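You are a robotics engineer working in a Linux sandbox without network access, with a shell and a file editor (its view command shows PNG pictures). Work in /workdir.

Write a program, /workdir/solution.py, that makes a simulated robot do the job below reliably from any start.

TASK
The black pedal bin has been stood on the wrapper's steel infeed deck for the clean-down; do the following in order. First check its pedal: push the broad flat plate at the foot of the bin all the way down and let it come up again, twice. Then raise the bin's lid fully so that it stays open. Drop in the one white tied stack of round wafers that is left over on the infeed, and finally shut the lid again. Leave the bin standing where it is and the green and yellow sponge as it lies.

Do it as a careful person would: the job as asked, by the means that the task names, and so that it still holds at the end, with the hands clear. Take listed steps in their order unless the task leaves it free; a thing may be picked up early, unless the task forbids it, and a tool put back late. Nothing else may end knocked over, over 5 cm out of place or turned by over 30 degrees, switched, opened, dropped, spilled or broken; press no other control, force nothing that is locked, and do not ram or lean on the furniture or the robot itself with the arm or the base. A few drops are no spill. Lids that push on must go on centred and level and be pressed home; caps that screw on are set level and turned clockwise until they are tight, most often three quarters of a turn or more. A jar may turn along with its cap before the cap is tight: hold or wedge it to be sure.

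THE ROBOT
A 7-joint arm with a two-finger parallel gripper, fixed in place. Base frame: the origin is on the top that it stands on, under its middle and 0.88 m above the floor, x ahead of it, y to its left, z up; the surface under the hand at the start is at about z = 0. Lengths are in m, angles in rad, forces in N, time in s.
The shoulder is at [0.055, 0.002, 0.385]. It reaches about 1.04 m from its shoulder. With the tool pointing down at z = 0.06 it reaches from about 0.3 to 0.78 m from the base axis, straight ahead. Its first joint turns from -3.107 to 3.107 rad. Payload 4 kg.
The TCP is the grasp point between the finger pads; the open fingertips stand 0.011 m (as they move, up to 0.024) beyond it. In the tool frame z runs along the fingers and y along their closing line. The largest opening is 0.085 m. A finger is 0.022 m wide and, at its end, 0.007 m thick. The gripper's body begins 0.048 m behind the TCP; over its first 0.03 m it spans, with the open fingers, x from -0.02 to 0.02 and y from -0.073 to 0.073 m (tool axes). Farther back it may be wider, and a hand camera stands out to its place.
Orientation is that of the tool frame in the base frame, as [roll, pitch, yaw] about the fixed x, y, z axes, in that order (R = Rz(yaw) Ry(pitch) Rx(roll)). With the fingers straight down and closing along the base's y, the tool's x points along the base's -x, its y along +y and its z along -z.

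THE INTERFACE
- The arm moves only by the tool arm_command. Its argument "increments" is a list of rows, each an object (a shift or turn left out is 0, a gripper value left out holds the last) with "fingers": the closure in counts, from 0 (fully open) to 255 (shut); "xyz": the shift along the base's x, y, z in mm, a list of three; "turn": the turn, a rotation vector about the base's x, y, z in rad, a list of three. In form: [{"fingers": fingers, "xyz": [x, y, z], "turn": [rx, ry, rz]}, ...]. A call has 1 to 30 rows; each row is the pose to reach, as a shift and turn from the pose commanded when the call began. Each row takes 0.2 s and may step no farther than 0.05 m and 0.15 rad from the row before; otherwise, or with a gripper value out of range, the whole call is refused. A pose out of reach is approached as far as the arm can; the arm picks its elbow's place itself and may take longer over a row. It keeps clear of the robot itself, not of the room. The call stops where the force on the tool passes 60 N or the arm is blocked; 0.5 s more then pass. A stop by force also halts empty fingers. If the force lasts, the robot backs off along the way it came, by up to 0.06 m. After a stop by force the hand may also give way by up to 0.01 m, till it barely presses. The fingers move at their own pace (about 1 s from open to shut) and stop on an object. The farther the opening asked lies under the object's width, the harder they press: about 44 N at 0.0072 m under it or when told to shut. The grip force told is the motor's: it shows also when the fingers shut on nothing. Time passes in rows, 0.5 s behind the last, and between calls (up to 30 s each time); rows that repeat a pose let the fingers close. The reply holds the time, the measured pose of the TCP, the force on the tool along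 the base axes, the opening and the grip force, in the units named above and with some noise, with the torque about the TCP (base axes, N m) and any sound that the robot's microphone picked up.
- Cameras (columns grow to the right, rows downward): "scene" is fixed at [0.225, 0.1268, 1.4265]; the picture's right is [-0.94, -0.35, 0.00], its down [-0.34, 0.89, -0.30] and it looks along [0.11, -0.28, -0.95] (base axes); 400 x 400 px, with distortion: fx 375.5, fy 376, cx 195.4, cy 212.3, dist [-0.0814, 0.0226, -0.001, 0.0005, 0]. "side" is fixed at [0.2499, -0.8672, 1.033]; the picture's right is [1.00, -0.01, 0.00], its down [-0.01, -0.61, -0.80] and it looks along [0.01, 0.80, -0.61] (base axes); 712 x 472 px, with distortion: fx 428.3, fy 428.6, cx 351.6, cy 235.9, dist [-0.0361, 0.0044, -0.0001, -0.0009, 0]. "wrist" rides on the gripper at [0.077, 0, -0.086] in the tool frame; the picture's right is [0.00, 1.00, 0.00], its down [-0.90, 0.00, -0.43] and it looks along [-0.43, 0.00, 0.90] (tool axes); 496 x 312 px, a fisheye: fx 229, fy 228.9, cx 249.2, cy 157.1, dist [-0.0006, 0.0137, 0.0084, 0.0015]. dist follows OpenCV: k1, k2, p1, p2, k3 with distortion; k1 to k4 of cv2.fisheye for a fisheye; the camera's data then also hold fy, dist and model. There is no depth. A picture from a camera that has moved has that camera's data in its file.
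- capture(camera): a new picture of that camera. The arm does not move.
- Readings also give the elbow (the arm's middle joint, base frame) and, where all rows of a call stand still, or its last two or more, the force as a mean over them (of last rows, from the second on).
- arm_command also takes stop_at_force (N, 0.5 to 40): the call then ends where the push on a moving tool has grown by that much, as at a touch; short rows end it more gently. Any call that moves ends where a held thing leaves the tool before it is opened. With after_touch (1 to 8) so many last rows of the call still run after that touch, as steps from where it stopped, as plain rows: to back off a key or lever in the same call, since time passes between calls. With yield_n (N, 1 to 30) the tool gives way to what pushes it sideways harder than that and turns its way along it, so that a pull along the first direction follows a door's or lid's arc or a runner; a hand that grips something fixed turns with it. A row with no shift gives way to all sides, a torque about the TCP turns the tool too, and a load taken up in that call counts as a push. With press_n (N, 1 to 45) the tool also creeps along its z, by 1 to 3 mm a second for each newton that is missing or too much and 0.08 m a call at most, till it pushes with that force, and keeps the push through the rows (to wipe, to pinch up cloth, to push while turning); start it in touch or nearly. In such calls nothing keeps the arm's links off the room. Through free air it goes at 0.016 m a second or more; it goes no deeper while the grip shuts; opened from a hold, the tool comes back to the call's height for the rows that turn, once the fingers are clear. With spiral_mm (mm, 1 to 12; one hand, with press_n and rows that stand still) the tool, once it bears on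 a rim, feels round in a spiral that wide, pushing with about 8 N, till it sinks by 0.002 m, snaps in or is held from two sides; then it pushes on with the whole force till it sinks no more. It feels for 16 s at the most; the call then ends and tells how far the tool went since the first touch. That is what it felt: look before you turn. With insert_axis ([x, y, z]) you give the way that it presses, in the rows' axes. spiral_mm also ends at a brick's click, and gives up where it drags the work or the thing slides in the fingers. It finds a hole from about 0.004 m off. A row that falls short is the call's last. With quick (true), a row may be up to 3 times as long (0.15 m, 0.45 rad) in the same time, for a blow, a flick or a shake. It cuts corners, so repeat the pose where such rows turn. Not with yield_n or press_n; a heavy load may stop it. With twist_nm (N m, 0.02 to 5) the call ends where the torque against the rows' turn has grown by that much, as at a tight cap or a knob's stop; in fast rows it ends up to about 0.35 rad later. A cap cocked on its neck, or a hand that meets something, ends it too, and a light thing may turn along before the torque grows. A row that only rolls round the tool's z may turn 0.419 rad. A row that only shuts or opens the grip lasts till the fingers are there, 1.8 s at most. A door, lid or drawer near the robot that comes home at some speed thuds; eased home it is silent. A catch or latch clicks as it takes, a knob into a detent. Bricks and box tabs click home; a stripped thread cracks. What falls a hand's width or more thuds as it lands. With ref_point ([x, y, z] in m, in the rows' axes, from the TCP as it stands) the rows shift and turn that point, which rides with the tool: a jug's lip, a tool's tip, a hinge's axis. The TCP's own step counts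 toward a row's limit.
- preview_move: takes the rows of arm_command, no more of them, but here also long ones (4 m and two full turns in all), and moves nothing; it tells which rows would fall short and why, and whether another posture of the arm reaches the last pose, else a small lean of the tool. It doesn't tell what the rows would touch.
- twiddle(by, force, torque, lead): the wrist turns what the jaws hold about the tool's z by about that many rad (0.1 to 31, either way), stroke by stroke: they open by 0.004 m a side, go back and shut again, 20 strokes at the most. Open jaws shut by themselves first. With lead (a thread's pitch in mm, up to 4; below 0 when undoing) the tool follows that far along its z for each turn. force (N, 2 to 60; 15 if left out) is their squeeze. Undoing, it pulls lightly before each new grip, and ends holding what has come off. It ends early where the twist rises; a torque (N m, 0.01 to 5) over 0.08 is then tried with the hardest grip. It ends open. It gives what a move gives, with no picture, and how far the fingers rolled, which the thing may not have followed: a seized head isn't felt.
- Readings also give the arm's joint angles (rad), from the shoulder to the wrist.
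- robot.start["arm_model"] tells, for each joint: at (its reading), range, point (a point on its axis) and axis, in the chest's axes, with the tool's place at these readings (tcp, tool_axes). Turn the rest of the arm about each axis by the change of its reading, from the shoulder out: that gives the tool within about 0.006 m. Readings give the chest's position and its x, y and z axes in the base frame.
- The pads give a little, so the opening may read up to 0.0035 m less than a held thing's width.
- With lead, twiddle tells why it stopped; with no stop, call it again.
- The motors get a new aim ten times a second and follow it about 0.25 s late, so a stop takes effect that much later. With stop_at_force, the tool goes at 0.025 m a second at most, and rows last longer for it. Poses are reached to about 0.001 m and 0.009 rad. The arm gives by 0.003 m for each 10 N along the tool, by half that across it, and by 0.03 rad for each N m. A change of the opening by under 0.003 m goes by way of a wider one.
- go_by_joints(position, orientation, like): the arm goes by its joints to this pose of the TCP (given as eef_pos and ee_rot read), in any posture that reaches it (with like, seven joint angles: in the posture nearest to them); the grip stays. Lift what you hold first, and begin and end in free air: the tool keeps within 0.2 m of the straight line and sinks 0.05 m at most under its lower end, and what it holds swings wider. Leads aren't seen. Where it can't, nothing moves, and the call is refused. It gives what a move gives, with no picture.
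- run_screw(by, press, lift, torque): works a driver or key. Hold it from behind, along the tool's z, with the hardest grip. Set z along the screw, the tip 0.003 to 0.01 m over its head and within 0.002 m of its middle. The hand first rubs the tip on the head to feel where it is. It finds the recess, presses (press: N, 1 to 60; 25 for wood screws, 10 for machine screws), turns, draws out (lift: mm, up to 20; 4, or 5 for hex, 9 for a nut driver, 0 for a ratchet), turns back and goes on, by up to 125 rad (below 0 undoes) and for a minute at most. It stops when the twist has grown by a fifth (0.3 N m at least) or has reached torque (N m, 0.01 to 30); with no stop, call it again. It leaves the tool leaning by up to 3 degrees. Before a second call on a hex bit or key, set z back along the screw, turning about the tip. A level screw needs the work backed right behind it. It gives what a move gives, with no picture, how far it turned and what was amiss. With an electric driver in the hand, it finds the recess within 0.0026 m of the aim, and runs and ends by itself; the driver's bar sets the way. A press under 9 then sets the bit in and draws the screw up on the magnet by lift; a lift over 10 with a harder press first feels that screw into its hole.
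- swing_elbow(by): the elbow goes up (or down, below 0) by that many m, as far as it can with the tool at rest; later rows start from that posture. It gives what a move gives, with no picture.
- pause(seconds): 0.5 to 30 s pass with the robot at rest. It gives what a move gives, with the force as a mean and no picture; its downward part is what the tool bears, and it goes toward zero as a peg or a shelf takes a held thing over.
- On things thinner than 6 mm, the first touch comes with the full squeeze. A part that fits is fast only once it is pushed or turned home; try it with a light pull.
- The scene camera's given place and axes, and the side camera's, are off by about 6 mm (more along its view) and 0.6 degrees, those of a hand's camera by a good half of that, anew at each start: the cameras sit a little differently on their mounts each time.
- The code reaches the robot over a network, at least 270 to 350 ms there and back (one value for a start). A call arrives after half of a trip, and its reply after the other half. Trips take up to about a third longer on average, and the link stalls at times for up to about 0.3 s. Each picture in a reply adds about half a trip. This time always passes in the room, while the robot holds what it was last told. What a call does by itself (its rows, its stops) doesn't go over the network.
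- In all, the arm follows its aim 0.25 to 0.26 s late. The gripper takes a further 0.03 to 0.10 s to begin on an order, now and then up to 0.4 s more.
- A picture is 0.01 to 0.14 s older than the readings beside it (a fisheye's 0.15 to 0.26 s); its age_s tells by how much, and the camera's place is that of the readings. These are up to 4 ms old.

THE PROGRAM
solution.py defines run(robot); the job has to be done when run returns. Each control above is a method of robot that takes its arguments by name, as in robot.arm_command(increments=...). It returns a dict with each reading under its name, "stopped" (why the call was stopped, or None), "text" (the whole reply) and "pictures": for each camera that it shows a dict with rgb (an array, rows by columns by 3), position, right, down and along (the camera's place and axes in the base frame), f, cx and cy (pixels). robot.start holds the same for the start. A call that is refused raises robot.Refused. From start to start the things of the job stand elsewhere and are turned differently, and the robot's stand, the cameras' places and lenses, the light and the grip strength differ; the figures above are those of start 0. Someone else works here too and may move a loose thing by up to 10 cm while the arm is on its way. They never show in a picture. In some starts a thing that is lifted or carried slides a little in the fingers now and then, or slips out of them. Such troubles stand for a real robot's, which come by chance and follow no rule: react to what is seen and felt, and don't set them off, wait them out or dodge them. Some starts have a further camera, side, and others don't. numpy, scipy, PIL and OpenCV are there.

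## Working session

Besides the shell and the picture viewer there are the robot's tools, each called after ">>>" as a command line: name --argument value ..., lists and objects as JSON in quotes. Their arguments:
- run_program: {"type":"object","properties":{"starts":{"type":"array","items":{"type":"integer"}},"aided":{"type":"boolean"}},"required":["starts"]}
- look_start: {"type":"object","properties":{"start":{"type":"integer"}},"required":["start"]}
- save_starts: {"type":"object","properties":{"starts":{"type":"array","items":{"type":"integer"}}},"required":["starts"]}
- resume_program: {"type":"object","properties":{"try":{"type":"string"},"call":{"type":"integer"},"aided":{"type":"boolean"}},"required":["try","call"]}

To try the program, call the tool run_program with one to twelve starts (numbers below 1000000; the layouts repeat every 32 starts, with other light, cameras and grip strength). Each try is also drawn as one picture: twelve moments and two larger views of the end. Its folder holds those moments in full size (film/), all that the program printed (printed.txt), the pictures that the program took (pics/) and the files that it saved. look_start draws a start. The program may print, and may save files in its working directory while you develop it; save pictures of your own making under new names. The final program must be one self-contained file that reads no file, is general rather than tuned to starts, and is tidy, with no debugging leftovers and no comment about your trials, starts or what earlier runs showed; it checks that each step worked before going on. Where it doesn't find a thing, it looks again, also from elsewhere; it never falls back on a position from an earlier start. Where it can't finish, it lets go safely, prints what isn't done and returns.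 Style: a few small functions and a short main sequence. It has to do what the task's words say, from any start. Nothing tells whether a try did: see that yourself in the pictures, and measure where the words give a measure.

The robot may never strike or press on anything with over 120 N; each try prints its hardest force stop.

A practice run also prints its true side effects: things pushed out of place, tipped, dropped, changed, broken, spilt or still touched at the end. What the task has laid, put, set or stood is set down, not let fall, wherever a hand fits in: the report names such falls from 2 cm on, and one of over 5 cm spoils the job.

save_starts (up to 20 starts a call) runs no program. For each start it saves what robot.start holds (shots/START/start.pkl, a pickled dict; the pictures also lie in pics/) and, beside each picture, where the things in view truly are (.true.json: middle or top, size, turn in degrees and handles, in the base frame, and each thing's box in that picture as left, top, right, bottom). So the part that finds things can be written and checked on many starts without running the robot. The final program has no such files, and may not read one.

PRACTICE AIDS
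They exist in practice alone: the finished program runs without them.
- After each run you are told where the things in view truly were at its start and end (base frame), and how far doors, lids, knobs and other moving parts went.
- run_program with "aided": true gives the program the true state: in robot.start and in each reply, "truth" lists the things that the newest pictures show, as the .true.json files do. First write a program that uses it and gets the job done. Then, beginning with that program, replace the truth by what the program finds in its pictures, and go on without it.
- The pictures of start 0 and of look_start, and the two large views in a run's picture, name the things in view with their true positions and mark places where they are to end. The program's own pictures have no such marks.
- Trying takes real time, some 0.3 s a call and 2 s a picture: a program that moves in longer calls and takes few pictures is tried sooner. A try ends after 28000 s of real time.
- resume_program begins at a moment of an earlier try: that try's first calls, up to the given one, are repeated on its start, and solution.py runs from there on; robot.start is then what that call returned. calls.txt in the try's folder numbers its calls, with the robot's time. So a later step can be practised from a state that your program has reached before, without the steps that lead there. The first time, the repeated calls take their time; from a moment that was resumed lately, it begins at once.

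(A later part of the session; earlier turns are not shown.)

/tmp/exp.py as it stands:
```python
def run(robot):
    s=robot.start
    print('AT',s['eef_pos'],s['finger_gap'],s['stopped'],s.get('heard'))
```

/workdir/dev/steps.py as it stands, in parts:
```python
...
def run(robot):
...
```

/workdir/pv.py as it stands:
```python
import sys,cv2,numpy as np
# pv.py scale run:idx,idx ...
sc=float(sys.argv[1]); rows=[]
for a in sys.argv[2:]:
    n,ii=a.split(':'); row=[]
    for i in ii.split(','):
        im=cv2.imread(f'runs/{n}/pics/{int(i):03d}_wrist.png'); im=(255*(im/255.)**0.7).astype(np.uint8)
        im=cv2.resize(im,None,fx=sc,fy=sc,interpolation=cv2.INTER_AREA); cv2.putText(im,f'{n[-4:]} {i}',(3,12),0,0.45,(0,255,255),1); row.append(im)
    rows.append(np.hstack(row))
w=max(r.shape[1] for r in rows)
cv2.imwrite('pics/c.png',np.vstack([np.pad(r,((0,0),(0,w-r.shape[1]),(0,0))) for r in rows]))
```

>>> run_program --starts '[1012,1013,1014,1015,1016,1017,1018,1019,1020,1021]'

```text
start 1012: the program ran to its end; ended at 265 s after 90 calls; force stops 0; side effects: none; picture: runs/028_start1012/film.png
truly, at the start (base frame, m): pedal middle [0.348, -0.389, 0.039], turned to -0.0 degrees (shut 0.0, open 6.0); pedal bin lid middle [0.432, -0.269, 0.364], turned to -0.0 degrees (shut 0.0, open 94.0); long tied wafer stack middle [0.695, 0.081, 0.037], turned 72.0 degrees; pedal bin middle [0.433, -0.267, 0.173], turned -35.0 degrees
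truly, at the end (base frame, m): pedal middle [0.348, -0.389, 0.039], turned to -0.0 degrees (shut 0.0, open 6.0); pedal bin lid middle [0.432, -0.269, 0.364], turned to -0.0 degrees (shut 0.0, open 94.0); long tied wafer stack middle [0.398, -0.276, 0.062], turned 7.0 degrees; pedal bin middle [0.433, -0.267, 0.173], turned -35.0 degrees
truly, parts that move: pedal turns from 0 (shut) to 6 (open) degrees: -0 at the start, -0 to 6.4 on the way, -0 at the end; pedal bin lid turns from 0 (shut) to 94 (open) degrees: -0 at the start, -0 to 94 on the way, -0 at the end; sliding guide rail slides from 0 (shut) to 30 (open) mm: -0 at the start, -0 to -0 on the way, 0 at the end; chain pusher slides from -104 (shut) to 4 (open) mm: -0 at the start, -0 to -0 on the way, -0 at the end; chain carrier slides from -890 (shut) to 1223 (open) mm: 0 at the start, 0 to 0 on the way, 0 at the end; chain carrier slides from -1008 (shut) to 1104 (open) mm: 0 at the start, 0 to 0 on the way, 0 at the end; chain carrier slides from -793 (shut) to 1320 (open) mm: 0 at the start, 0 to 0 on the way, 0 at the end; chain carrier slides from -675 (shut) to 1438 (open) mm: 0 at the start, 0 to 0 on the way, 0 at the end

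start 1013: the program ran to its end; ended at 307 s after 101 calls; force stops 0; side effects: none; picture: runs/028_start1013/film.png
truly, at the start (base frame, m): pedal middle [0.291, 0.356, 0.039], turned to -0.0 degrees (shut 0.0, open 6.0); pedal bin lid middle [0.44, 0.352, 0.363], turned to -0.0 degrees (shut 0.0, open 94.0); long tied wafer stack middle [0.862, 0.151, 0.037], turned 165.0 degrees; pedal bin middle [0.441, 0.352, 0.173], turned -91.0 degrees
truly, at the end (base frame, m): pedal middle [0.291, 0.356, 0.039], turned to -0.0 degrees (shut 0.0, open 6.0); pedal bin lid middle [0.44, 0.352, 0.363], turned to -0.0 degrees (shut 0.0, open 94.0); long tied wafer stack middle [0.415, 0.365, 0.062], turned 140.0 degrees; pedal bin middle [0.441, 0.352, 0.173], turned -91.0 degrees
truly, parts that move: pedal turns from 0 (shut) to 6 (open) degrees: -0 at the start, -0 to 6.4 on the way, -0 at the end; pedal bin lid turns from 0 (shut) to 94 (open) degrees: -0 at the start, -0 to 94 on the way, -0 at the end; sliding guide rail slides from 0 (shut) to 30 (open) mm: 0 at the start, 0 to 0 on the way, 0 at the end; chain pusher slides from -104 (shut) to 4 (open) mm: -0 at the start, -0 to -0 on the way, -0 at the end; chain carrier slides from -890 (shut) to 1223 (open) mm: 0 at the start, 0 to 0 on the way, 0 at the end; chain carrier slides from -1008 (shut) to 1104 (open) mm: 0 at the start, 0 to 0 on the way, 0 at the end; chain carrier slides from -793 (shut) to 1320 (open) mm: 0 at the start, 0 to 0 on the way, 0 at the end; chain carrier slides from -675 (shut) to 1438 (open) mm: 0 at the start, 0 to 0 on the way, 0 at the end

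start 1014: the program ran to its end; ended at 250 s after 87 calls; force stops 0; side effects: none; picture: runs/028_start1014/film.png
truly, at the start (base frame, m): pedal middle [0.499, -0.545, 0.039], turned to -0.0 degrees (shut 0.0, open 6.0); pedal bin lid middle [0.55, -0.405, 0.363], turned to -0.0 degrees (shut 0.0, open 94.0); long tied wafer stack middle [0.707, 0.156, 0.037], turned -80.0 degrees; pedal bin middle [0.551, -0.404, 0.173], turned -20.0 degrees
truly, at the end (base frame, m): pedal middle [0.499, -0.545, 0.039], turned to -0.0 degrees (shut 0.0, open 6.0); pedal bin lid middle [0.551, -0.405, 0.363], turned to -0.0 degrees (shut 0.0, open 94.0); long tied wafer stack middle [0.587, -0.434, 0.062], turned 179.0 degrees; pedal bin middle [0.551, -0.404, 0.173], turned -20.0 degrees
truly, parts that move: pedal turns from 0 (shut) to 6 (open) degrees: -0 at the start, -0 to 6.5 on the way, -0 at the end; pedal bin lid turns from 0 (shut) to 94 (open) degrees: -0 at the start, -0 to 94 on the way, -0 at the end; sliding guide rail slides from 0 (shut) to 30 (open) mm: 0 at the start, 0 to 0 on the way, 0 at the end; chain pusher slides from -104 (shut) to 4 (open) mm: -0 at the start, -0 to -0 on the way, -0 at the end

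start 1015: the program ran to its end; ended at 265 s after 88 calls; force stops 0; side effects: none; picture: runs/028_start1015/film.png
truly, at the start (base frame, m): pedal middle [0.515, -0.227, 0.039], turned to -0.0 degrees (shut 0.0, open 6.0); pedal bin lid middle [0.477, -0.371, 0.363], turned to -0.0 degrees (shut 0.0, open 94.0); long tied wafer stack middle [0.153, -0.801, 0.037], turned 18.0 degrees; pedal bin middle [0.477, -0.372, 0.173], turned 165.0 degrees
truly, at the end (base frame, m): pedal middle [0.515, -0.227, 0.039], turned to -0.0 degrees (shut 0.0, open 6.0); pedal bin lid middle [0.477, -0.371, 0.363], turned to -0.0 degrees (shut 0.0, open 94.0); long tied wafer stack middle [0.488, -0.348, 0.062], turned 58.0 degrees; pedal bin middle [0.477, -0.372, 0.173], turned 165.0 degrees
truly, parts that move: pedal turns from 0 (shut) to 6 (open) degrees: -0 at the start, -0 to 6.4 on the way, -0 at the end; pedal bin lid turns from 0 (shut) to 94 (open) degrees: -0 at the start, -0 to 94 on the way, -0 at the end; sliding guide rail slides from 0 (shut) to 30 (open) mm: 0 at the start, 0 to 0 on the way, 0 at the end; chain pusher slides from -104 (shut) to 4 (open) mm: -0 at the start, -0 to -0 on the way, -0 at the end; chain carrier slides from -890 (shut) to 1223 (open) mm: 0 at the start, 0 to 0 on the way, 0 at the end; chain carrier slides from -1008 (shut) to 1104 (open) mm: 0 at the start, 0 to 0 on the way, 0 at the end; chain carrier slides from -793 (shut) to 1320 (open) mm: 0 at the start, 0 to 0 on the way, 0 at the end; chain carrier slides from -1104 (shut) to 1008 (open) mm: 0 at the start, 0 to 0 on the way, 0 at the end

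start 1016: the program ran to its end; ended at 243 s after 88 calls; force stops 0; side effects: none; picture: runs/028_start1016/film.png
truly, at the start (base frame, m): pedal middle [0.641, -0.065, 0.039], turned to -0.0 degrees (shut 0.0, open 6.0); pedal bin lid middle [0.595, 0.077, 0.363], turned to -0.0 degrees (shut 0.0, open 94.0); long tied wafer stack middle [0.477, 0.564, 0.037], turned 106.0 degrees; pedal bin middle [0.595, 0.078, 0.173], turned 18.0 degrees
truly, at the end (base frame, m): pedal middle [0.641, -0.065, 0.039], turned to -0.0 degrees (shut 0.0, open 6.0); pedal bin lid middle [0.595, 0.077, 0.363], turned to -0.0 degrees (shut 0.0, open 94.0); long tied wafer stack middle [0.601, 0.066, 0.062], turned 44.0 degrees; pedal bin middle [0.595, 0.078, 0.173], turned 18.0 degrees
truly, parts that move: pedal turns from 0 (shut) to 6 (open) degrees: -0 at the start, -0 to 6.4 on the way, -0 at the end; pedal bin lid turns from 0 (shut) to 94 (open) degrees: -0 at the start, -0 to 94 on the way, -0 at the end; sliding guide rail slides from 0 (shut) to 30 (open) mm: 0 at the start, 0 to 0 on the way, 0 at the end; chain pusher slides from -104 (shut) to 4 (open) mm: -0 at the start, -0 to -0 on the way, -0 at the end; chain carrier slides from -793 (shut) to 1320 (open) mm: 0 at the start, 0 to 0 on the way, 0 at the end; chain carrier slides from -1008 (shut) to 1104 (open) mm: 0 at the start, 0 to 0 on the way, 0 at the end; chain carrier slides from -578 (shut) to 1534 (open) mm: 0 at the start, 0 to 0 on the way, 0 at the end; chain carrier slides from -1223 (shut) to 890 (open) mm: 0 at the start, 0 to 0 on the way, 0 at the end

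start 1017: the program ran to its end; ended at 257 s after 88 calls; force stops 0; side effects: none; picture: runs/028_start1017/film.png
truly, at the start (base frame, m): pedal middle [0.544, -0.096, 0.039], turned to -0.0 degrees (shut 0.0, open 6.0); pedal bin lid middle [0.534, 0.053, 0.363], turned to -0.0 degrees (shut 0.0, open 94.0); long tied wafer stack middle [0.331, 0.549, 0.037], turned -24.0 degrees; pedal bin middle [0.534, 0.054, 0.173], turned 4.0 degrees
truly, at the end (base frame, m): pedal middle [0.544, -0.096, 0.039], turned to -0.0 degrees (shut 0.0, open 6.0); pedal bin lid middle [0.534, 0.053, 0.363], turned to -0.0 degrees (shut 0.0, open 94.0); long tied wafer stack middle [0.548, 0.046, 0.062], turned 42.0 degrees; pedal bin middle [0.534, 0.054, 0.173], turned 4.0 degrees
truly, parts that move: pedal turns from 0 (shut) to 6 (open) degrees: -0 at the start, -0 to 6.4 on the way, -0 at the end; pedal bin lid turns from 0 (shut) to 94 (open) degrees: -0 at the start, -0 to 94 on the way, -0 at the end; sliding guide rail slides from 0 (shut) to 30 (open) mm: 0 at the start, 0 to 0 on the way, 0 at the end; chain pusher slides from -104 (shut) to 4 (open) mm: -0 at the start, -0 to -0 on the way, -0 at the end; chain carrier slides from -675 (shut) to 1438 (open) mm: 0 at the start, 0 to 0 on the way, 0 at the end; chain carrier slides from -578 (shut) to 1534 (open) mm: 0 at the start, 0 to 0 on the way, 0 at the end; chain carrier slides from -793 (shut) to 1320 (open) mm: 0 at the start, 0 to 0 on the way, 0 at the end; chain pusher slides from -4 (shut) to 104 (open) mm: -0 at the start, -0 to -0 on the way, -0 at the end

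start 1018: the program ran to its end; ended at 259 s after 88 calls; force stops 0; side effects: none; picture: runs/028_start1018/film.png
truly, at the start (base frame, m): pedal middle [0.647, -0.03, 0.039], turned to -0.0 degrees (shut 0.0, open 6.0); pedal bin lid middle [0.59, 0.108, 0.363], turned to -0.0 degrees (shut 0.0, open 94.0); long tied wafer stack middle [0.311, 0.577, 0.037], turned -19.0 degrees; pedal bin middle [0.59, 0.109, 0.173], turned 22.0 degrees
truly, at the end (base frame, m): pedal middle [0.647, -0.03, 0.039], turned to -0.0 degrees (shut 0.0, open 6.0); pedal bin lid middle [0.59, 0.108, 0.363], turned to -0.0 degrees (shut 0.0, open 94.0); long tied wafer stack middle [0.597, 0.096, 0.062], turned -56.0 degrees; pedal bin middle [0.59, 0.109, 0.173], turned 22.0 degrees
truly, parts that move: pedal turns from 0 (shut) to 6 (open) degrees: -0 at the start, -0 to 6.4 on the way, -0 at the end; pedal bin lid turns from 0 (shut) to 94 (open) degrees: -0 at the start, -0 to 94 on the way, -0 at the end; sliding guide rail slides from 0 (shut) to 30 (open) mm: 0 at the start, 0 to 0 on the way, 0 at the end; chain pusher slides from -104 (shut) to 4 (open) mm: -0 at the start, -0 to -0 on the way, -0 at the end; chain carrier slides from -675 (shut) to 1438 (open) mm: 0 at the start, 0 to 0 on the way, 0 at the end; chain carrier slides from -578 (shut) to 1534 (open) mm: 0 at the start, 0 to 0 on the way, 0 at the end; chain carrier slides from -793 (shut) to 1320 (open) mm: 0 at the start, 0 to 0 on the way, 0 at the end; chain carrier slides from -460 (shut) to 1653 (open) mm: 0 at the start, 0 to 0 on the way, 0 at the end

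start 1019: the program ran to its end; ended at 229 s after 85 calls; force stops 0; side effects: none; picture: runs/028_start1019/film.png
truly, at the start (base frame, m): pedal middle [0.515, 0.022, 0.039], turned to -0.0 degrees (shut 0.0, open 6.0); pedal bin lid middle [0.544, 0.165, 0.364], turned to -0.0 degrees (shut 0.0, open 94.0); long tied wafer stack middle [0.311, 0.628, 0.037], turned -86.0 degrees; pedal bin middle [0.544, 0.168, 0.173], turned -11.0 degrees
truly, at the end (base frame, m): pedal middle [0.515, 0.022, 0.039], turned to -0.0 degrees (shut 0.0, open 6.0); pedal bin lid middle [0.544, 0.165, 0.364], turned to -0.0 degrees (shut 0.0, open 94.0); long tied wafer stack middle [0.54, 0.171, 0.063], turned -80.0 degrees; pedal bin middle [0.544, 0.168, 0.173], turned -11.0 degrees
truly, parts that move: pedal turns from 0 (shut) to 6 (open) degrees: -0 at the start, -0 to 6.4 on the way, -0 at the end; pedal bin lid turns from 0 (shut) to 94 (open) degrees: -0 at the start, -0 to 94 on the way, -0 at the end; sliding guide rail slides from 0 (shut) to 30 (open) mm: -0 at the start, -0 to -0 on the way, 0 at the end; chain pusher slides from -104 (shut) to 4 (open) mm: -0 at the start, -0 to -0 on the way, -0 at the end

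start 1020: the program ran to its end; ended at 255 s after 91 calls; force stops 0; side effects: none; picture: runs/028_start1020/film.png
truly, at the start (base frame, m): pedal middle [0.527, 0.014, 0.039], turned to -0.0 degrees (shut 0.0, open 6.0); pedal bin lid middle [0.601, 0.143, 0.363], turned to -0.0 degrees (shut 0.0, open 94.0); long tied wafer stack middle [0.406, 0.592, 0.037], turned -49.0 degrees; pedal bin middle [0.602, 0.144, 0.173], turned -30.0 degrees
truly, at the end (base frame, m): pedal middle [0.527, 0.014, 0.039], turned to -0.0 degrees (shut 0.0, open 6.0); pedal bin lid middle [0.602, 0.143, 0.363], turned to -0.0 degrees (shut 0.0, open 94.0); long tied wafer stack middle [0.591, 0.147, 0.062], turned -22.0 degrees; pedal bin middle [0.602, 0.144, 0.173], turned -30.0 degrees
truly, parts that move: pedal turns from 0 (shut) to 6 (open) degrees: -0 at the start, -0 to 6.4 on the way, -0 at the end; pedal bin lid turns from 0 (shut) to 94 (open) degrees: -0 at the start, -0 to 94 on the way, -0 at the end; sliding guide rail slides from 0 (shut) to 30 (open) mm: 0 at the start, 0 to 0 on the way, 0 at the end; chain carrier slides from -890 (shut) to 1223 (open) mm: 0 at the start, 0 to 0 on the way, 0 at the end; chain carrier slides from -1008 (shut) to 1104 (open) mm: 0 at the start, 0 to 0 on the way, 0 at the end; chain carrier slides from -793 (shut) to 1320 (open) mm: 0 at the start, 0 to 0 on the way, 0 at the end; chain pusher slides from -104 (shut) to 4 (open) mm: -0 at the start, -0 to -0 on the way, -0 at the end; chain carrier slides from -675 (shut) to 1438 (open) mm: 0 at the start, 0 to 0 on the way, 0 at the end

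start 1021: the program ran to its end; ended at 264 s after 89 calls; force stops 0; side effects: none; picture: runs/028_start1021/film.png
truly, at the start (base frame, m): pedal middle [0.38, 0.15, 0.039], turned to -0.0 degrees (shut 0.0, open 6.0); pedal bin lid middle [0.486, 0.046, 0.363], turned to -0.0 degrees (shut 0.0, open 94.0); long tied wafer stack middle [0.619, -0.492, 0.037], turned 83.0 degrees; pedal bin middle [0.487, 0.045, 0.173], turned -135.0 degrees
truly, at the end (base frame, m): pedal middle [0.38, 0.15, 0.039], turned to -0.0 degrees (shut 0.0, open 6.0); pedal bin lid middle [0.486, 0.046, 0.363], turned to -0.0 degrees (shut 0.0, open 94.0); long tied wafer stack middle [0.478, 0.055, 0.062], turned -79.0 degrees; pedal bin middle [0.487, 0.045, 0.173], turned -135.0 degrees
truly, parts that move: pedal turns from 0 (shut) to 6 (open) degrees: -0 at the start, -0 to 6.4 on the way, -0 at the end; pedal bin lid turns from 0 (shut) to 94 (open) degrees: -0 at the start, -0 to 94 on the way, -0 at the end; sliding guide rail slides from 0 (shut) to 30 (open) mm: 0 at the start, 0 to 0 on the way, 0 at the end; chain pusher slides from -104 (shut) to 4 (open) mm: -0 at the start, -0 to -0 on the way, -0 at the end
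```

```bash
cd /workdir && cat > seq.py <<'E'
import sys,glob,os
# per try: captures, arm_command bursts that follow a capture (picks), printed text
for d in sorted(sum((glob.glob(f'runs/{p}_*') for p in sys.argv[1:]),[])):
    L=[l.split() for l in open(d+'/calls.txt')]
    s=''.join(l[3][0] for l in L)
    import re
    print(d[-4:],'pics',s.count('c'),re.sub('g+','',s).replace('pc','|'),open(d+'/printed.txt').read().strip())
E
python seq.py 025 028
```

```text
1000 pics 17 ||aaaaaaaaaaa|aaaaaaaaaa|||||||aaaaaaaa||||aaaaaaaaaa||aaaaaaaaaa| 
1001 pics 10 ||aaaaaaaaaaa|aaaaaaaaa||||aaaaaaaaaa||aaaaaaaaa| 
1002 pics 10 ||aaaaaaaaaaa|aaaaaaaa||||aaaaaaaaaa||aaaaaaaaa| 
1003 pics 13 ||aaaaaaaaaaa|aaaaaaaa|||||||aaaaaaaaaa||aaaaaaaaa| 
1004 pics 10 ||aaaaaaaaaaa|aaaaaaaaa||||aaaaaaaaaa||aaaaaaaaa| 
1005 pics 13 ||aaaaaaaaaaa|aaaaaaaaa|||||||aaaaaaaaaa||aaaaaaaaa| 
1006 pics 17 ||aaaaaaaaaaa|aaaaaaaaa|||||||aaaaaaaa||||aaaaaaaaaa||aaaaaaaaa| 
1007 pics 10 ||aaaaaaaaaaa|aaaaaaaaa||||aaaaaaaaaa||aaaaaaaaa| 
1008 pics 10 ||aaaaaaaaaaa|aaaaaaaa||||aaaaaaaaa||aaaaaaaaa| 
1009 pics 10 ||aaaaaaaaaaa|aaaaaaaaa||||aaaaaaaaaa||aaaaaaaaa| 
1010 pics 14 ||aaaaaaaaaaa|aaaaaaaa||||aaaaa||||aaaaaaaaaa||aaaaaaaaa| 
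1011 pics 14 ||aaaaaaaaaaa|aaaaaaaaa||||aaaaa||||aaaaaaaaaa||aaaaaaaaa| 
1012 pics 10 ||aaaaaaaaaaa|aaaaaaaa||||aaaaaaaaaa||aaaaaaaaa| 
1013 pics 10 ||aaaaaaaaaaa|aaaaaaaa||||aaaaaaaaaa||aaaaaaaaa| 
1014 pics 10 ||aaaaaaaaaaa|aaaaaaaaa||||aaaaaaaaaa||aaaaaaaaa| 
1015 pics 10 ||aaaaaaaaaaa|aaaaaaaaaa||||aaaaaaaaaa||aaaaaaaaa| 
1016 pics 10 ||aaaaaaaaaaa|aaaaaaaaa||||aaaaaaaaaa||aaaaaaaaa| 
1017 pics 10 ||aaaaaaaaaaa|aaaaaaaaa||||aaaaaaaaaa||aaaaaaaaa| 
1018 pics 10 ||aaaaaaaaaaa|aaaaaaaa||||aaaaaaaaaa||aaaaaaaaa| 
1019 pics 10 ||aaaaaaaaaaa|aaaaaaaa||||aaaaaaaaaa||aaaaaaaaa| 
1020 pics 10 ||aaaaaaaaaaa|aaaaaaaaaa||||aaaaaaaaa||aaaaaaaaaa| 
1021 pics 10 ||aaaaaaaaaaa|aaaaaaaaaa||||aaaaaaaaaa||aaaaaaaaa| 
```

>>> run_program --starts '[1022,1023,1024,1025,1026,1027,1028,1029,1030,1031]'

```text
start 1022: the program ran to its end; ended at 257 s after 86 calls; force stops 0; side effects: none; picture: runs/029_start1022/film.png
truly, at the start (base frame, m): pedal middle [0.552, -0.03, 0.039], turned to -0.0 degrees (shut 0.0, open 6.0); pedal bin lid middle [0.671, 0.059, 0.363], turned to -0.0 degrees (shut 0.0, open 94.0); long tied wafer stack middle [0.55, 0.578, 0.037], turned -15.0 degrees; pedal bin middle [0.672, 0.06, 0.173], turned -53.0 degrees
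truly, at the end (base frame, m): pedal middle [0.552, -0.03, 0.039], turned to -0.0 degrees (shut 0.0, open 6.0); pedal bin lid middle [0.671, 0.059, 0.363], turned to -0.0 degrees (shut 0.0, open 94.0); long tied wafer stack middle [0.658, 0.058, 0.062], turned 180.0 degrees; pedal bin middle [0.672, 0.06, 0.173], turned -53.0 degrees
truly, parts that move: pedal turns from 0 (shut) to 6 (open) degrees: -0 at the start, -0 to 6.4 on the way, -0 at the end; pedal bin lid turns from 0 (shut) to 94 (open) degrees: -0 at the start, -0 to 94 on the way, -0 at the end; sliding guide rail slides from 0 (shut) to 30 (open) mm: 0 at the start, 0 to 0 on the way, 0 at the end; chain carrier slides from -890 (shut) to 1223 (open) mm: 0 at the start, 0 to 0 on the way, 0 at the end; chain carrier slides from -1008 (shut) to 1104 (open) mm: 0 at the start, 0 to 0 on the way, 0 at the end; chain carrier slides from -793 (shut) to 1320 (open) mm: 0 at the start, 0 to 0 on the way, 0 at the end; chain pusher slides from -104 (shut) to 4 (open) mm: -0 at the start, -0 to -0 on the way, -0 at the end; chain carrier slides from -675 (shut) to 1438 (open) mm: 0 at the start, 0 to 0 on the way, 0 at the end

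start 1023: the program ran to its end; ended at 245 s after 86 calls; force stops 0; side effects: none; picture: runs/029_start1023/film.png
truly, at the start (base frame, m): pedal middle [0.314, -0.434, 0.039], turned to -0.0 degrees (shut 0.0, open 6.0); pedal bin lid middle [0.389, -0.306, 0.363], turned to -0.0 degrees (shut 0.0, open 94.0); long tied wafer stack middle [0.712, 0.139, 0.037], turned -137.0 degrees; pedal bin middle [0.39, -0.305, 0.173], turned -30.0 degrees
truly, at the end (base frame, m): pedal middle [0.314, -0.434, 0.039], turned to -0.0 degrees (shut 0.0, open 6.0); pedal bin lid middle [0.389, -0.306, 0.363], turned to -0.0 degrees (shut 0.0, open 94.0); long tied wafer stack middle [0.368, -0.31, 0.062], turned -174.0 degrees; pedal bin middle [0.39, -0.305, 0.173], turned -30.0 degrees
truly, parts that move: pedal turns from 0 (shut) to 6 (open) degrees: -0 at the start, -0 to 6.4 on the way, -0 at the end; pedal bin lid turns from 0 (shut) to 94 (open) degrees: -0 at the start, -0 to 94 on the way, -0 at the end; sliding guide rail slides from 0 (shut) to 30 (open) mm: 0 at the start, 0 to 0 on the way, 0 at the end; chain pusher slides from -104 (shut) to 4 (open) mm: -0 at the start, -0 to -0 on the way, -0 at the end; chain carrier slides from -793 (shut) to 1320 (open) mm: 0 at the start, 0 to 0 on the way, 0 at the end; chain carrier slides from -1008 (shut) to 1104 (open) mm: 0 at the start, 0 to 0 on the way, 0 at the end

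start 1024: the program ran to its end; ended at 321 s after 102 calls; force stops 0; side effects: none; picture: runs/029_start1024/film.png
truly, at the start (base frame, m): pedal middle [0.194, -0.302, 0.039], turned to -0.0 degrees (shut 0.0, open 6.0); pedal bin lid middle [0.327, -0.235, 0.363], turned to -0.0 degrees (shut 0.0, open 94.0); long tied wafer stack middle [0.689, 0.188, 0.037], turned -5.0 degrees; pedal bin middle [0.328, -0.235, 0.173], turned -63.0 degrees
truly, at the end (base frame, m): pedal middle [0.194, -0.302, 0.039], turned to -0.0 degrees (shut 0.0, open 6.0); pedal bin lid middle [0.327, -0.235, 0.363], turned to -0.0 degrees (shut 0.0, open 94.0); long tied wafer stack middle [0.3, -0.211, 0.062], turned -62.0 degrees; pedal bin middle [0.328, -0.235, 0.173], turned -63.0 degrees
truly, parts that move: pedal turns from 0 (shut) to 6 (open) degrees: -0 at the start, -0 to 6.4 on the way, -0 at the end; pedal bin lid turns from 0 (shut) to 94 (open) degrees: -0 at the start, -0 to 94 on the way, -0 at the end; sliding guide rail slides from 0 (shut) to 30 (open) mm: 0 at the start, 0 to 0 on the way, 0 at the end; chain pusher slides from -104 (shut) to 4 (open) mm: -0 at the start, -0 to -0 on the way, -0 at the end; chain carrier slides from -793 (shut) to 1320 (open) mm: 0 at the start, 0 to 0 on the way, 0 at the end; chain carrier slides from -578 (shut) to 1534 (open) mm: 0 at the start, 0 to 0 on the way, 0 at the end; chain carrier slides from -1008 (shut) to 1104 (open) mm: 0 at the start, 0 to 0 on the way, 0 at the end; chain carrier slides from -363 (shut) to 1749 (open) mm: 0 at the start, 0 to 0 on the way, 0 at the end

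start 1025: the program ran to its end; ended at 246 s after 89 calls; force stops 0; side effects: none; picture: runs/029_start1025/film.png
truly, at the start (base frame, m): pedal middle [0.604, -0.003, 0.039], turned to -0.0 degrees (shut 0.0, open 6.0); pedal bin lid middle [0.605, 0.146, 0.363], turned to -0.0 degrees (shut 0.0, open 94.0); long tied wafer stack middle [0.342, 0.596, 0.037], turned -15.0 degrees; pedal bin middle [0.605, 0.147, 0.173], turned -1.0 degrees
truly, at the end (base frame, m): pedal middle [0.604, -0.003, 0.039], turned to -0.0 degrees (shut 0.0, open 6.0); pedal bin lid middle [0.605, 0.146, 0.363], turned to -0.0 degrees (shut 0.0, open 94.0); long tied wafer stack middle [0.601, 0.145, 0.062], turned 13.0 degrees; pedal bin middle [0.605, 0.147, 0.173], turned 0.0 degrees
truly, parts that move: pedal turns from 0 (shut) to 6 (open) degrees: -0 at the start, -0 to 6.4 on the way, -0 at the end; pedal bin lid turns from 0 (shut) to 94 (open) degrees: -0 at the start, -0 to 94 on the way, -0 at the end; sliding guide rail slides from 0 (shut) to 30 (open) mm: 0 at the start, 0 to 0 on the way, 0 at the end; chain pusher slides from -104 (shut) to 4 (open) mm: -0 at the start, -0 to -0 on the way, -0 at the end; chain carrier slides from -1008 (shut) to 1104 (open) mm: 0 at the start, 0 to 0 on the way, 0 at the end

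start 1026: the program ran to its end; ended at 283 s after 90 calls; force stops 0; side effects: none; picture: runs/029_start1026/film.png
truly, at the start (base frame, m): pedal middle [0.41, 0.143, 0.039], turned to -0.0 degrees (shut 0.0, open 6.0); pedal bin lid middle [0.536, 0.064, 0.363], turned to -0.0 degrees (shut 0.0, open 94.0); long tied wafer stack middle [0.721, -0.503, 0.037], turned 16.0 degrees; pedal bin middle [0.537, 0.063, 0.173], turned -122.0 degrees
truly, at the end (base frame, m): pedal middle [0.41, 0.141, 0.039], turned to -0.0 degrees (shut 0.0, open 6.0); pedal bin lid middle [0.536, 0.063, 0.363], turned to -0.0 degrees (shut 0.0, open 94.0); long tied wafer stack middle [0.485, 0.025, 0.061], turned 39.0 degrees; pedal bin middle [0.537, 0.062, 0.173], turned -122.0 degrees
truly, parts that move: pedal turns from 0 (shut) to 6 (open) degrees: -0 at the start, -0 to 6.4 on the way, -0 at the end; pedal bin lid turns from 0 (shut) to 94 (open) degrees: -0 at the start, -0 to 94 on the way, -0 at the end; chain pusher slides from -104 (shut) to 4 (open) mm: -0 at the start, -0 to -0 on the way, -0 at the end; sliding guide rail slides from 0 (shut) to 30 (open) mm: 0 at the start, 0 to 0 on the way, 0 at the end; chain carrier slides from -793 (shut) to 1320 (open) mm: 0 at the start, 0 to 0 on the way, 0 at the end; chain carrier slides from -578 (shut) to 1534 (open) mm: 0 at the start, 0 to 0 on the way, 0 at the end

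start 1027: the program ran to its end; ended at 270 s after 95 calls; force stops 0; side effects: none; picture: runs/029_start1027/film.png
truly, at the start (base frame, m): pedal middle [0.165, 0.463, 0.039], turned to -0.0 degrees (shut 0.0, open 6.0); pedal bin lid middle [0.313, 0.484, 0.363], turned to -0.0 degrees (shut 0.0, open 94.0); long tied wafer stack middle [0.788, 0.175, 0.037], turned 86.0 degrees; pedal bin middle [0.314, 0.484, 0.173], turned -82.0 degrees
truly, at the end (base frame, m): pedal middle [0.166, 0.462, 0.039], turned to -0.0 degrees (shut 0.0, open 6.0); pedal bin lid middle [0.313, 0.483, 0.363], turned to -0.0 degrees (shut 0.0, open 94.0); long tied wafer stack middle [0.3, 0.467, 0.062], turned 74.0 degrees; pedal bin middle [0.314, 0.483, 0.173], turned -82.0 degrees
truly, parts that move: pedal turns from 0 (shut) to 6 (open) degrees: -0 at the start, -0 to 6.4 on the way, -0 at the end; pedal bin lid turns from 0 (shut) to 94 (open) degrees: -0 at the start, -0 to 94 on the way, -0 at the end; sliding guide rail slides from 0 (shut) to 30 (open) mm: 0 at the start, 0 to 0 on the way, 0 at the end; chain pusher slides from -104 (shut) to 4 (open) mm: -0 at the start, -0 to -0 on the way, -0 at the end

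start 1028: the program ran to its end; ended at 293 s after 97 calls; force stops 0; side effects: none; picture: runs/029_start1028/film.png
truly, at the start (base frame, m): pedal middle [0.348, -0.311, 0.039], turned to -0.0 degrees (shut 0.0, open 6.0); pedal bin lid middle [0.495, -0.289, 0.363], turned to -0.0 degrees (shut 0.0, open 94.0); long tied wafer stack middle [0.678, 0.168, 0.037], turned 98.0 degrees; pedal bin middle [0.496, -0.288, 0.173], turned -81.0 degrees
truly, at the end (base frame, m): pedal middle [0.348, -0.311, 0.039], turned to -0.0 degrees (shut 0.0, open 6.0); pedal bin lid middle [0.495, -0.289, 0.363], turned to -0.0 degrees (shut 0.0, open 94.0); long tied wafer stack middle [0.483, -0.3, 0.062], turned -140.0 degrees; pedal bin middle [0.496, -0.289, 0.173], turned -81.0 degrees
truly, parts that move: pedal turns from 0 (shut) to 6 (open) degrees: -0 at the start, -0 to 6.4 on the way, -0 at the end; pedal bin lid turns from 0 (shut) to 94 (open) degrees: -0 at the start, -0 to 94 on the way, -0 at the end; sliding guide rail slides from 0 (shut) to 30 (open) mm: 0 at the start, 0 to 0 on the way, 0 at the end; chain pusher slides from -104 (shut) to 4 (open) mm: -0 at the start, -0 to -0 on the way, -0 at the end; chain carrier slides from -1008 (shut) to 1104 (open) mm: 0 at the start, 0 to 0 on the way, 0 at the end; chain carrier slides from -578 (shut) to 1534 (open) mm: 0 at the start, 0 to 0 on the way, 0 at the end; chain carrier slides from -363 (shut) to 1749 (open) mm: 0 at the start, 0 to 0 on the way, 0 at the end

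start 1029: the program ran to its end; ended at 269 s after 87 calls; force stops 0; side effects: none; picture: runs/029_start1029/film.png
truly, at the start (base frame, m): pedal middle [0.277, 0.423, 0.039], turned to -0.0 degrees (shut 0.0, open 6.0); pedal bin lid middle [0.424, 0.45, 0.363], turned to -0.0 degrees (shut 0.0, open 94.0); long tied wafer stack middle [0.799, 0.168, 0.037], turned 107.0 degrees; pedal bin middle [0.425, 0.45, 0.173], turned -80.0 degrees
truly, at the end (base frame, m): pedal middle [0.278, 0.421, 0.039], turned to -0.0 degrees (shut 0.0, open 6.0); pedal bin lid middle [0.425, 0.449, 0.363], turned to -0.0 degrees (shut 0.0, open 94.0); long tied wafer stack middle [0.414, 0.441, 0.062], turned 87.0 degrees; pedal bin middle [0.426, 0.45, 0.173], turned -79.0 degrees
truly, parts that move: pedal turns from 0 (shut) to 6 (open) degrees: -0 at the start, -0 to 6.4 on the way, -0 at the end; pedal bin lid turns from 0 (shut) to 94 (open) degrees: -0 at the start, -0 to 94 on the way, -0 at the end; sliding guide rail slides from 0 (shut) to 30 (open) mm: 0 at the start, 0 to 0 on the way, 0 at the end; chain pusher slides from -104 (shut) to 4 (open) mm: -0 at the start, -0 to -0 on the way, -0 at the end

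start 1030: the program ran to its end; ended at 259 s after 90 calls; force stops 0; side effects: none; picture: runs/029_start1030/film.png
truly, at the start (base frame, m): pedal middle [0.459, -0.125, 0.039], turned to -0.0 degrees (shut 0.0, open 6.0); pedal bin lid middle [0.55, -0.008, 0.363], turned to -0.0 degrees (shut 0.0, open 94.0); long tied wafer stack middle [0.441, 0.536, 0.037], turned -7.0 degrees; pedal bin middle [0.551, -0.007, 0.173], turned -38.0 degrees
truly, at the end (base frame, m): pedal middle [0.459, -0.125, 0.039], turned to -0.0 degrees (shut 0.0, open 6.0); pedal bin lid middle [0.55, -0.008, 0.363], turned to -0.0 degrees (shut 0.0, open 94.0); long tied wafer stack middle [0.544, -0.024, 0.062], turned 79.0 degrees; pedal bin middle [0.551, -0.007, 0.173], turned -38.0 degrees
truly, parts that move: pedal turns from 0 (shut) to 6 (open) degrees: -0 at the start, -0 to 6.4 on the way, -0 at the end; pedal bin lid turns from 0 (shut) to 94 (open) degrees: -0 at the start, -0 to 94 on the way, -0 at the end; sliding guide rail slides from 0 (shut) to 30 (open) mm: 0 at the start, 0 to 0 on the way, 0 at the end; crumb drawer slides from 0 (shut) to 380 (open) mm: 0 at the start, 0 to 0 on the way, 0 at the end; chain pusher slides from -104 (shut) to 4 (open) mm: -0 at the start, -0 to -0 on the way, -0 at the end; chain carrier slides from -675 (shut) to 1438 (open) mm: 0 at the start, 0 to 0 on the way, 0 at the end; chain carrier slides from -578 (shut) to 1534 (open) mm: 0 at the start, 0 to 0 on the way, 0 at the end; chain carrier slides from -793 (shut) to 1320 (open) mm: 0 at the start, 0 to 0 on the way, 0 at the end

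start 1031: the program ran to its end; ended at 343 s after 124 calls; force stops 0; side effects: none; picture: runs/029_start1031/film.png
truly, at the start (base frame, m): pedal middle [0.754, -0.046, 0.039], turned to -0.0 degrees (shut 0.0, open 6.0); pedal bin lid middle [0.712, 0.097, 0.363], turned to -0.0 degrees (shut 0.0, open 94.0); long tied wafer stack middle [0.381, 0.584, 0.037], turned -121.0 degrees; pedal bin middle [0.712, 0.098, 0.173], turned 16.0 degrees
truly, at the end (base frame, m): pedal middle [0.751, -0.046, 0.039], turned to -0.0 degrees (shut 0.0, open 6.0); pedal bin lid middle [0.711, 0.097, 0.363], turned to -0.0 degrees (shut 0.0, open 94.0); long tied wafer stack middle [0.744, 0.084, 0.062], turned 113.0 degrees; pedal bin middle [0.711, 0.098, 0.173], turned 16.0 degrees
truly, parts that move: pedal turns from 0 (shut) to 6 (open) degrees: -0 at the start, -0 to 6.4 on the way, -0 at the end; pedal bin lid turns from 0 (shut) to 94 (open) degrees: -0 at the start, -0 to 94 on the way, -0 at the end; sliding guide rail slides from 0 (shut) to 30 (open) mm: 0 at the start, 0 to 0 on the way, 0 at the end; chain pusher slides from -104 (shut) to 4 (open) mm: -0 at the start, -0 to -0 on the way, -0 at the end; chain carrier slides from -1104 (shut) to 1008 (open) mm: 0 at the start, 0 to 0 on the way, 0 at the end; chain carrier slides from -1223 (shut) to 890 (open) mm: 0 at the start, 0 to 0 on the way, 0 at the end; chain carrier slides from -675 (shut) to 1438 (open) mm: 0 at the start, 0 to 0 on the way, 0 at the end; chain carrier slides from -793 (shut) to 1320 (open) mm: 0 at the start, 0 to 0 on the way, 0 at the end
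```

```bash
cd /workdir && python seq.py 029; for r in 025_start1003 025_start1005 029_start1024 029_start1031; do echo $r $(ls runs/$r/pics | grep 'wrist.png' | cut -c1-3 | tr '\n' ' '); done; awk '{printf "%s:%.1f%s ", $1, $2-p, substr($4,1,1); p=$2} END{print ""}' runs/029_start1031/calls.txt | cut -d' ' -f52-95
python - <<'E'
import os,subprocess
a=[]
for r in '025_start1003 025_start1005 029_start1024 029_start1031'.split():
    ii=sorted(int(f[:3]) for f in os.listdir(f'runs/{r}/pics') if f.endswith('wrist.png'))
    a.append(r+':'+','.join(map(str,ii[5:11])))
subprocess.run(['python','pv.py','0.5']+a)
E
```

```text
1022 pics 10 ||aaaaaaaaaaa|aaaaaaaa||||aaaaaaaaaa||aaaaaaaaa| 
1023 pics 10 ||aaaaaaaaaaa|aaaaaaaaa||||aaaaaaaaaa||aaaaaaaaa| 
1024 pics 13 ||aaaaaaaaaaa|aaaaaaaa|||||||aaaaaaaaaa||aaaaaaaaa| 
1025 pics 10 ||aaaaaaaaaaa|aaaaaaaa||||aaaaaaaaaa||aaaaaaaaa| 
1026 pics 10 ||aaaaaaaaaaa|aaaaaaaaaa||||aaaaaaaaaa||aaaaaaaaa| 
1027 pics 10 ||aaaaaaaaaaa|aaaaaaaaa||||aaaaaaaaaa||aaaaaaaaa| 
1028 pics 13 ||aaaaaaaaaaa|aaaaaaaa|||||||aaaaaaaaaa||aaaaaaaaaa| 
1029 pics 10 ||aaaaaaaaaaa|aaaaaaaaa||||aaaaaaaaa||aaaaaaaaa| 
1030 pics 10 ||aaaaaaaaaaa|aaaaaaaaa||||aaaaaaaaaa||aaaaaaaaa| 
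1031 pics 17 ||aaaaaaaaaaa|aaaaaaaaa|||||||aaaaa||||aaaaaaaaaa||aaaaaaaaa| 
025_start1003 000 004 010 039 060 068 072 076 079 083 087 102 106 127
025_start1005 000 004 008 035 059 067 070 074 077 081 085 101 106 126
029_start1024 000 006 010 038 060 068 072 076 079 083 087 106 112 133
029_start1031 000 009 016 045 068 074 078 082 085 089 093 105 111 115 119 136 139 158
52:1.3p 53:0.3c 54:3.6g 55:1.3p 56:0.3c 57:13.3g 58:1.8p 59:0.3c 60:3.8g 61:1.4p 62:0.3c 63:3.6g 64:1.3p 65:0.3c 66:11.9g 67:1.7p 68:0.3c 69:1.8a 70:4.4a 71:1.9a 72:2.5a 73:2.2a 74:2.9g 75:3.1g 76:2.0g 77:1.3p 78:0.3c 79:3.8g 80:2.3g 81:3.7g 82:1.3p 83:0.3c 84:9.7g 85:1.3p 86:0.3c 87:11.9g 88:1.6p 89:0.3c 90:1.6a 91:4.5a 92:1.9a 93:2.6a 94:6.8a 95:7.0a
```

View /workdir/pics/c.png

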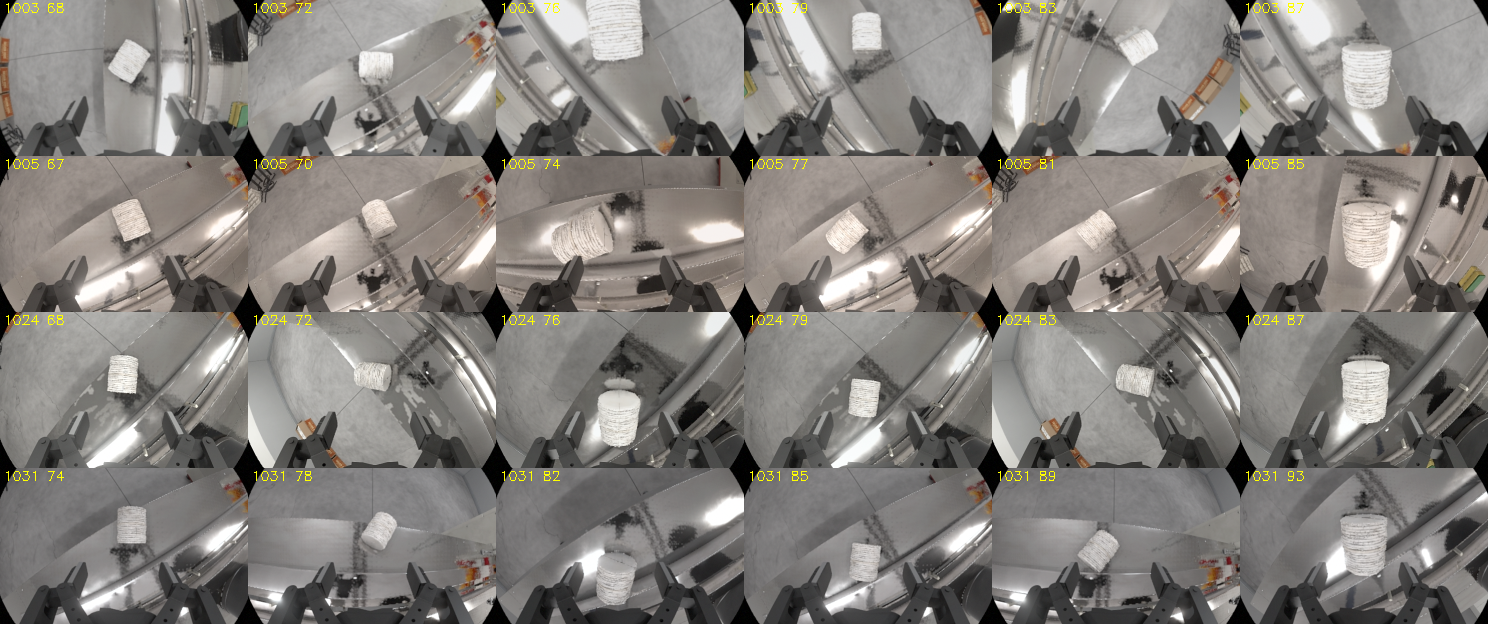

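```bash
cd /workdir && python - <<'E'
import glob,re,os,subprocess
for n in (1007,1008,1020,1029):
    d=glob.glob(f'runs/02[589]_start{n}')[0]
    L=[l.split() for l in open(d+'/calls.txt')]; c=[i for i,l in enumerate(L) if l[3]=='capture']
    print(n,[(L[i][0],round(float(L[i][1])-float(L[i-1][1]),1)) for i in range(c[6]+1,c[7]) if L[i][3]=='arm_command'])
r='029_start1028'; ii=sorted(int(f[:3]) for f in os.listdir(f'runs/{r}/pics') if f.endswith('wrist.png'))
subprocess.run(['python','pv.py','0.45',r+':'+','.join(map(str,ii[5:11]))])
E
cp /tmp/exp.py solution.py
```

```text
1007 [('56', 1.9), ('57', 4.5), ('58', 1.8), ('59', 2.7), ('60', 6.8), ('61', 6.9), ('62', 2.7), ('63', 1.3), ('64', 2.0), ('65', 1.1)]
1008 [('55', 1.8), ('56', 4.6), ('57', 1.9), ('58', 2.6), ('59', 6.9), ('60', 6.6), ('61', 1.2), ('62', 1.8), ('63', 1.0)]
1020 [('55', 1.8), ('56', 4.5), ('57', 1.8), ('58', 2.8), ('59', 6.9), ('60', 6.9), ('61', 1.1), ('62', 1.9), ('63', 1.0)]
1029 [('55', 1.8), ('56', 4.5), ('57', 2.0), ('58', 2.7), ('59', 6.9), ('60', 6.6), ('61', 1.3), ('62', 1.8), ('63', 1.1)]
```

>>> resume_program --try "runs/029_start1031" --call 72

```text
start 1031: the program ran to its end; ended at 205 s after 0 calls; force stops 0; side effects: none; picture: runs/030_start1031/film.png
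truly, at the start (base frame, m): pedal middle [0.754, -0.046, 0.039], turned to -0.0 degrees (shut 0.0, open 6.0); pedal bin lid middle [0.712, 0.097, 0.363], turned to -0.0 degrees (shut 0.0, open 94.0); long tied wafer stack middle [0.381, 0.584, 0.037], turned -121.0 degrees; pedal bin middle [0.712, 0.098, 0.173], turned 16.0 degrees
truly, at the end (base frame, m): pedal middle [0.751, -0.046, 0.039], turned to -0.0 degrees (shut 0.0, open 6.0); pedal bin lid middle [0.67, 0.241, 0.474], turned to 94.0 degrees (shut 0.0, open 94.0); long tied wafer stack middle [0.313, 0.537, 0.038], turned -129.0 degrees; pedal bin middle [0.711, 0.098, 0.173], turned 16.0 degrees; chain pusher middle [0.285, 0.35, 0.002], slid to -0.0 (shut -0.104, open 0.004); chain pusher middle [0.5, 0.35, 0.002], slid to -0.0 (shut -0.104, open 0.004); chain carrier middle [0.285, 0.354, -0.086], slid to 0.0 (shut -0.675, open 1.438); chain carrier middle [0.403, 0.354, -0.086], slid to 0.0 (shut -0.793, open 1.32); chain carrier middle [0.188, 0.354, -0.086], slid to 0.0 (shut -0.578, open 1.534); chain carrier middle [0.5, 0.354, -0.086], slid to 0.0 (shut -0.89, open 1.223); sliding guide rail middle [0.537, 0.277, 0.023], slid to 0.0 (shut 0.0, open 0.03); chain pusher middle [0.07, 0.35, 0.002], slid to -0.0 (shut -0.104, open 0.004); chain carrier middle [0.07, 0.354, -0.086], slid to 0.0 (shut -0.46, open 1.653); chain carrier middle [0.618, 0.354, -0.086], slid to 0.0 (shut -1.008, open 1.104); chain pusher middle [0.715, 0.35, 0.002], slid to -0.0 (shut -0.104, open 0.004)
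truly, parts that move: pedal turns from 0 (shut) to 6 (open) degrees: -0 at the start, -0 to 6.4 on the way, -0 at the end; pedal bin lid turns from 0 (shut) to 94 (open) degrees: -0 at the start, -0 to 94 on the way, 94 at the end; sliding guide rail slides from 0 (shut) to 30 (open) mm: 0 at the start, 0 to 0 on the way, 0 at the end; chain pusher slides from -104 (shut) to 4 (open) mm: -0 at the start, -0 to -0 on the way, -0 at the end; chain carrier slides from -1104 (shut) to 1008 (open) mm: 0 at the start, 0 to 0 on the way, 0 at the end; chain carrier slides from -1223 (shut) to 890 (open) mm: 0 at the start, 0 to 0 on the way, 0 at the end; chain carrier slides from -675 (shut) to 1438 (open) mm: 0 at the start, 0 to 0 on the way, 0 at the end; chain carrier slides from -793 (shut) to 1320 (open) mm: 0 at the start, 0 to 0 on the way, 0 at the end
AT [0.3322, 0.5179, 0.1154] 0.0 stopped in row 9: the held thing left the tool; the commanded pose is now the measured one None
```

```bash
cd /workdir && cp /tmp/final_v1.py solution.py && cmp solution.py runs/029_start1031/solution.py && echo restored; grep -n -i -E "truth|open\(|pickle|print\(|VERB|start [0-9]|trial" solution.py
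```

```text
restored
930:        print(f"Not done: {', '.join(name for name, _ in steps)} ({trouble})")
```

View /workdir/pics/c.png

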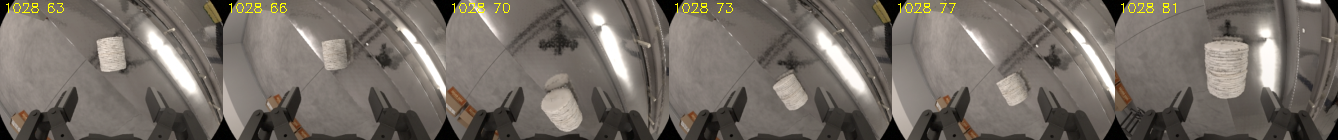

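```bash
cd /workdir && for d in runs/025_* runs/028_* runs/029_*; do cmp -s solution.py $d/solution.py && echo same || echo "DIFFERS $d"; done | sort | uniq -c; cat runs/025_*/printed.txt runs/028_*/printed.txt runs/029_*/printed.txt | wc -c; python -c "import solution; print(callable(solution.run))"; wc -l solution.py; grep -n -E "^import|^from|#" solution.py
```

```text
     32 same
0
True
930 solution.py
5:import itertools
6:from contextlib import suppress
8:import cv2
9:import numpy as np
10:from scipy.spatial.transform import Rotation
17:# The height of the infeed's guide rails, and that at which a stack on its end is gripped, clear of them.
20:# Spheres round the hand in the tool frame (x, y, z, radius), and the post that the robot's stand carries.
180:        # Behind the robot, as seen from the bin, there may be machinery: the arm stays high there.
538:# The bin's edges in its own frame: toward the pedal, sideways and up.
546:# What shows of it with the lid shut and open: the edges, whether they swing, their weight, and their least score.
```

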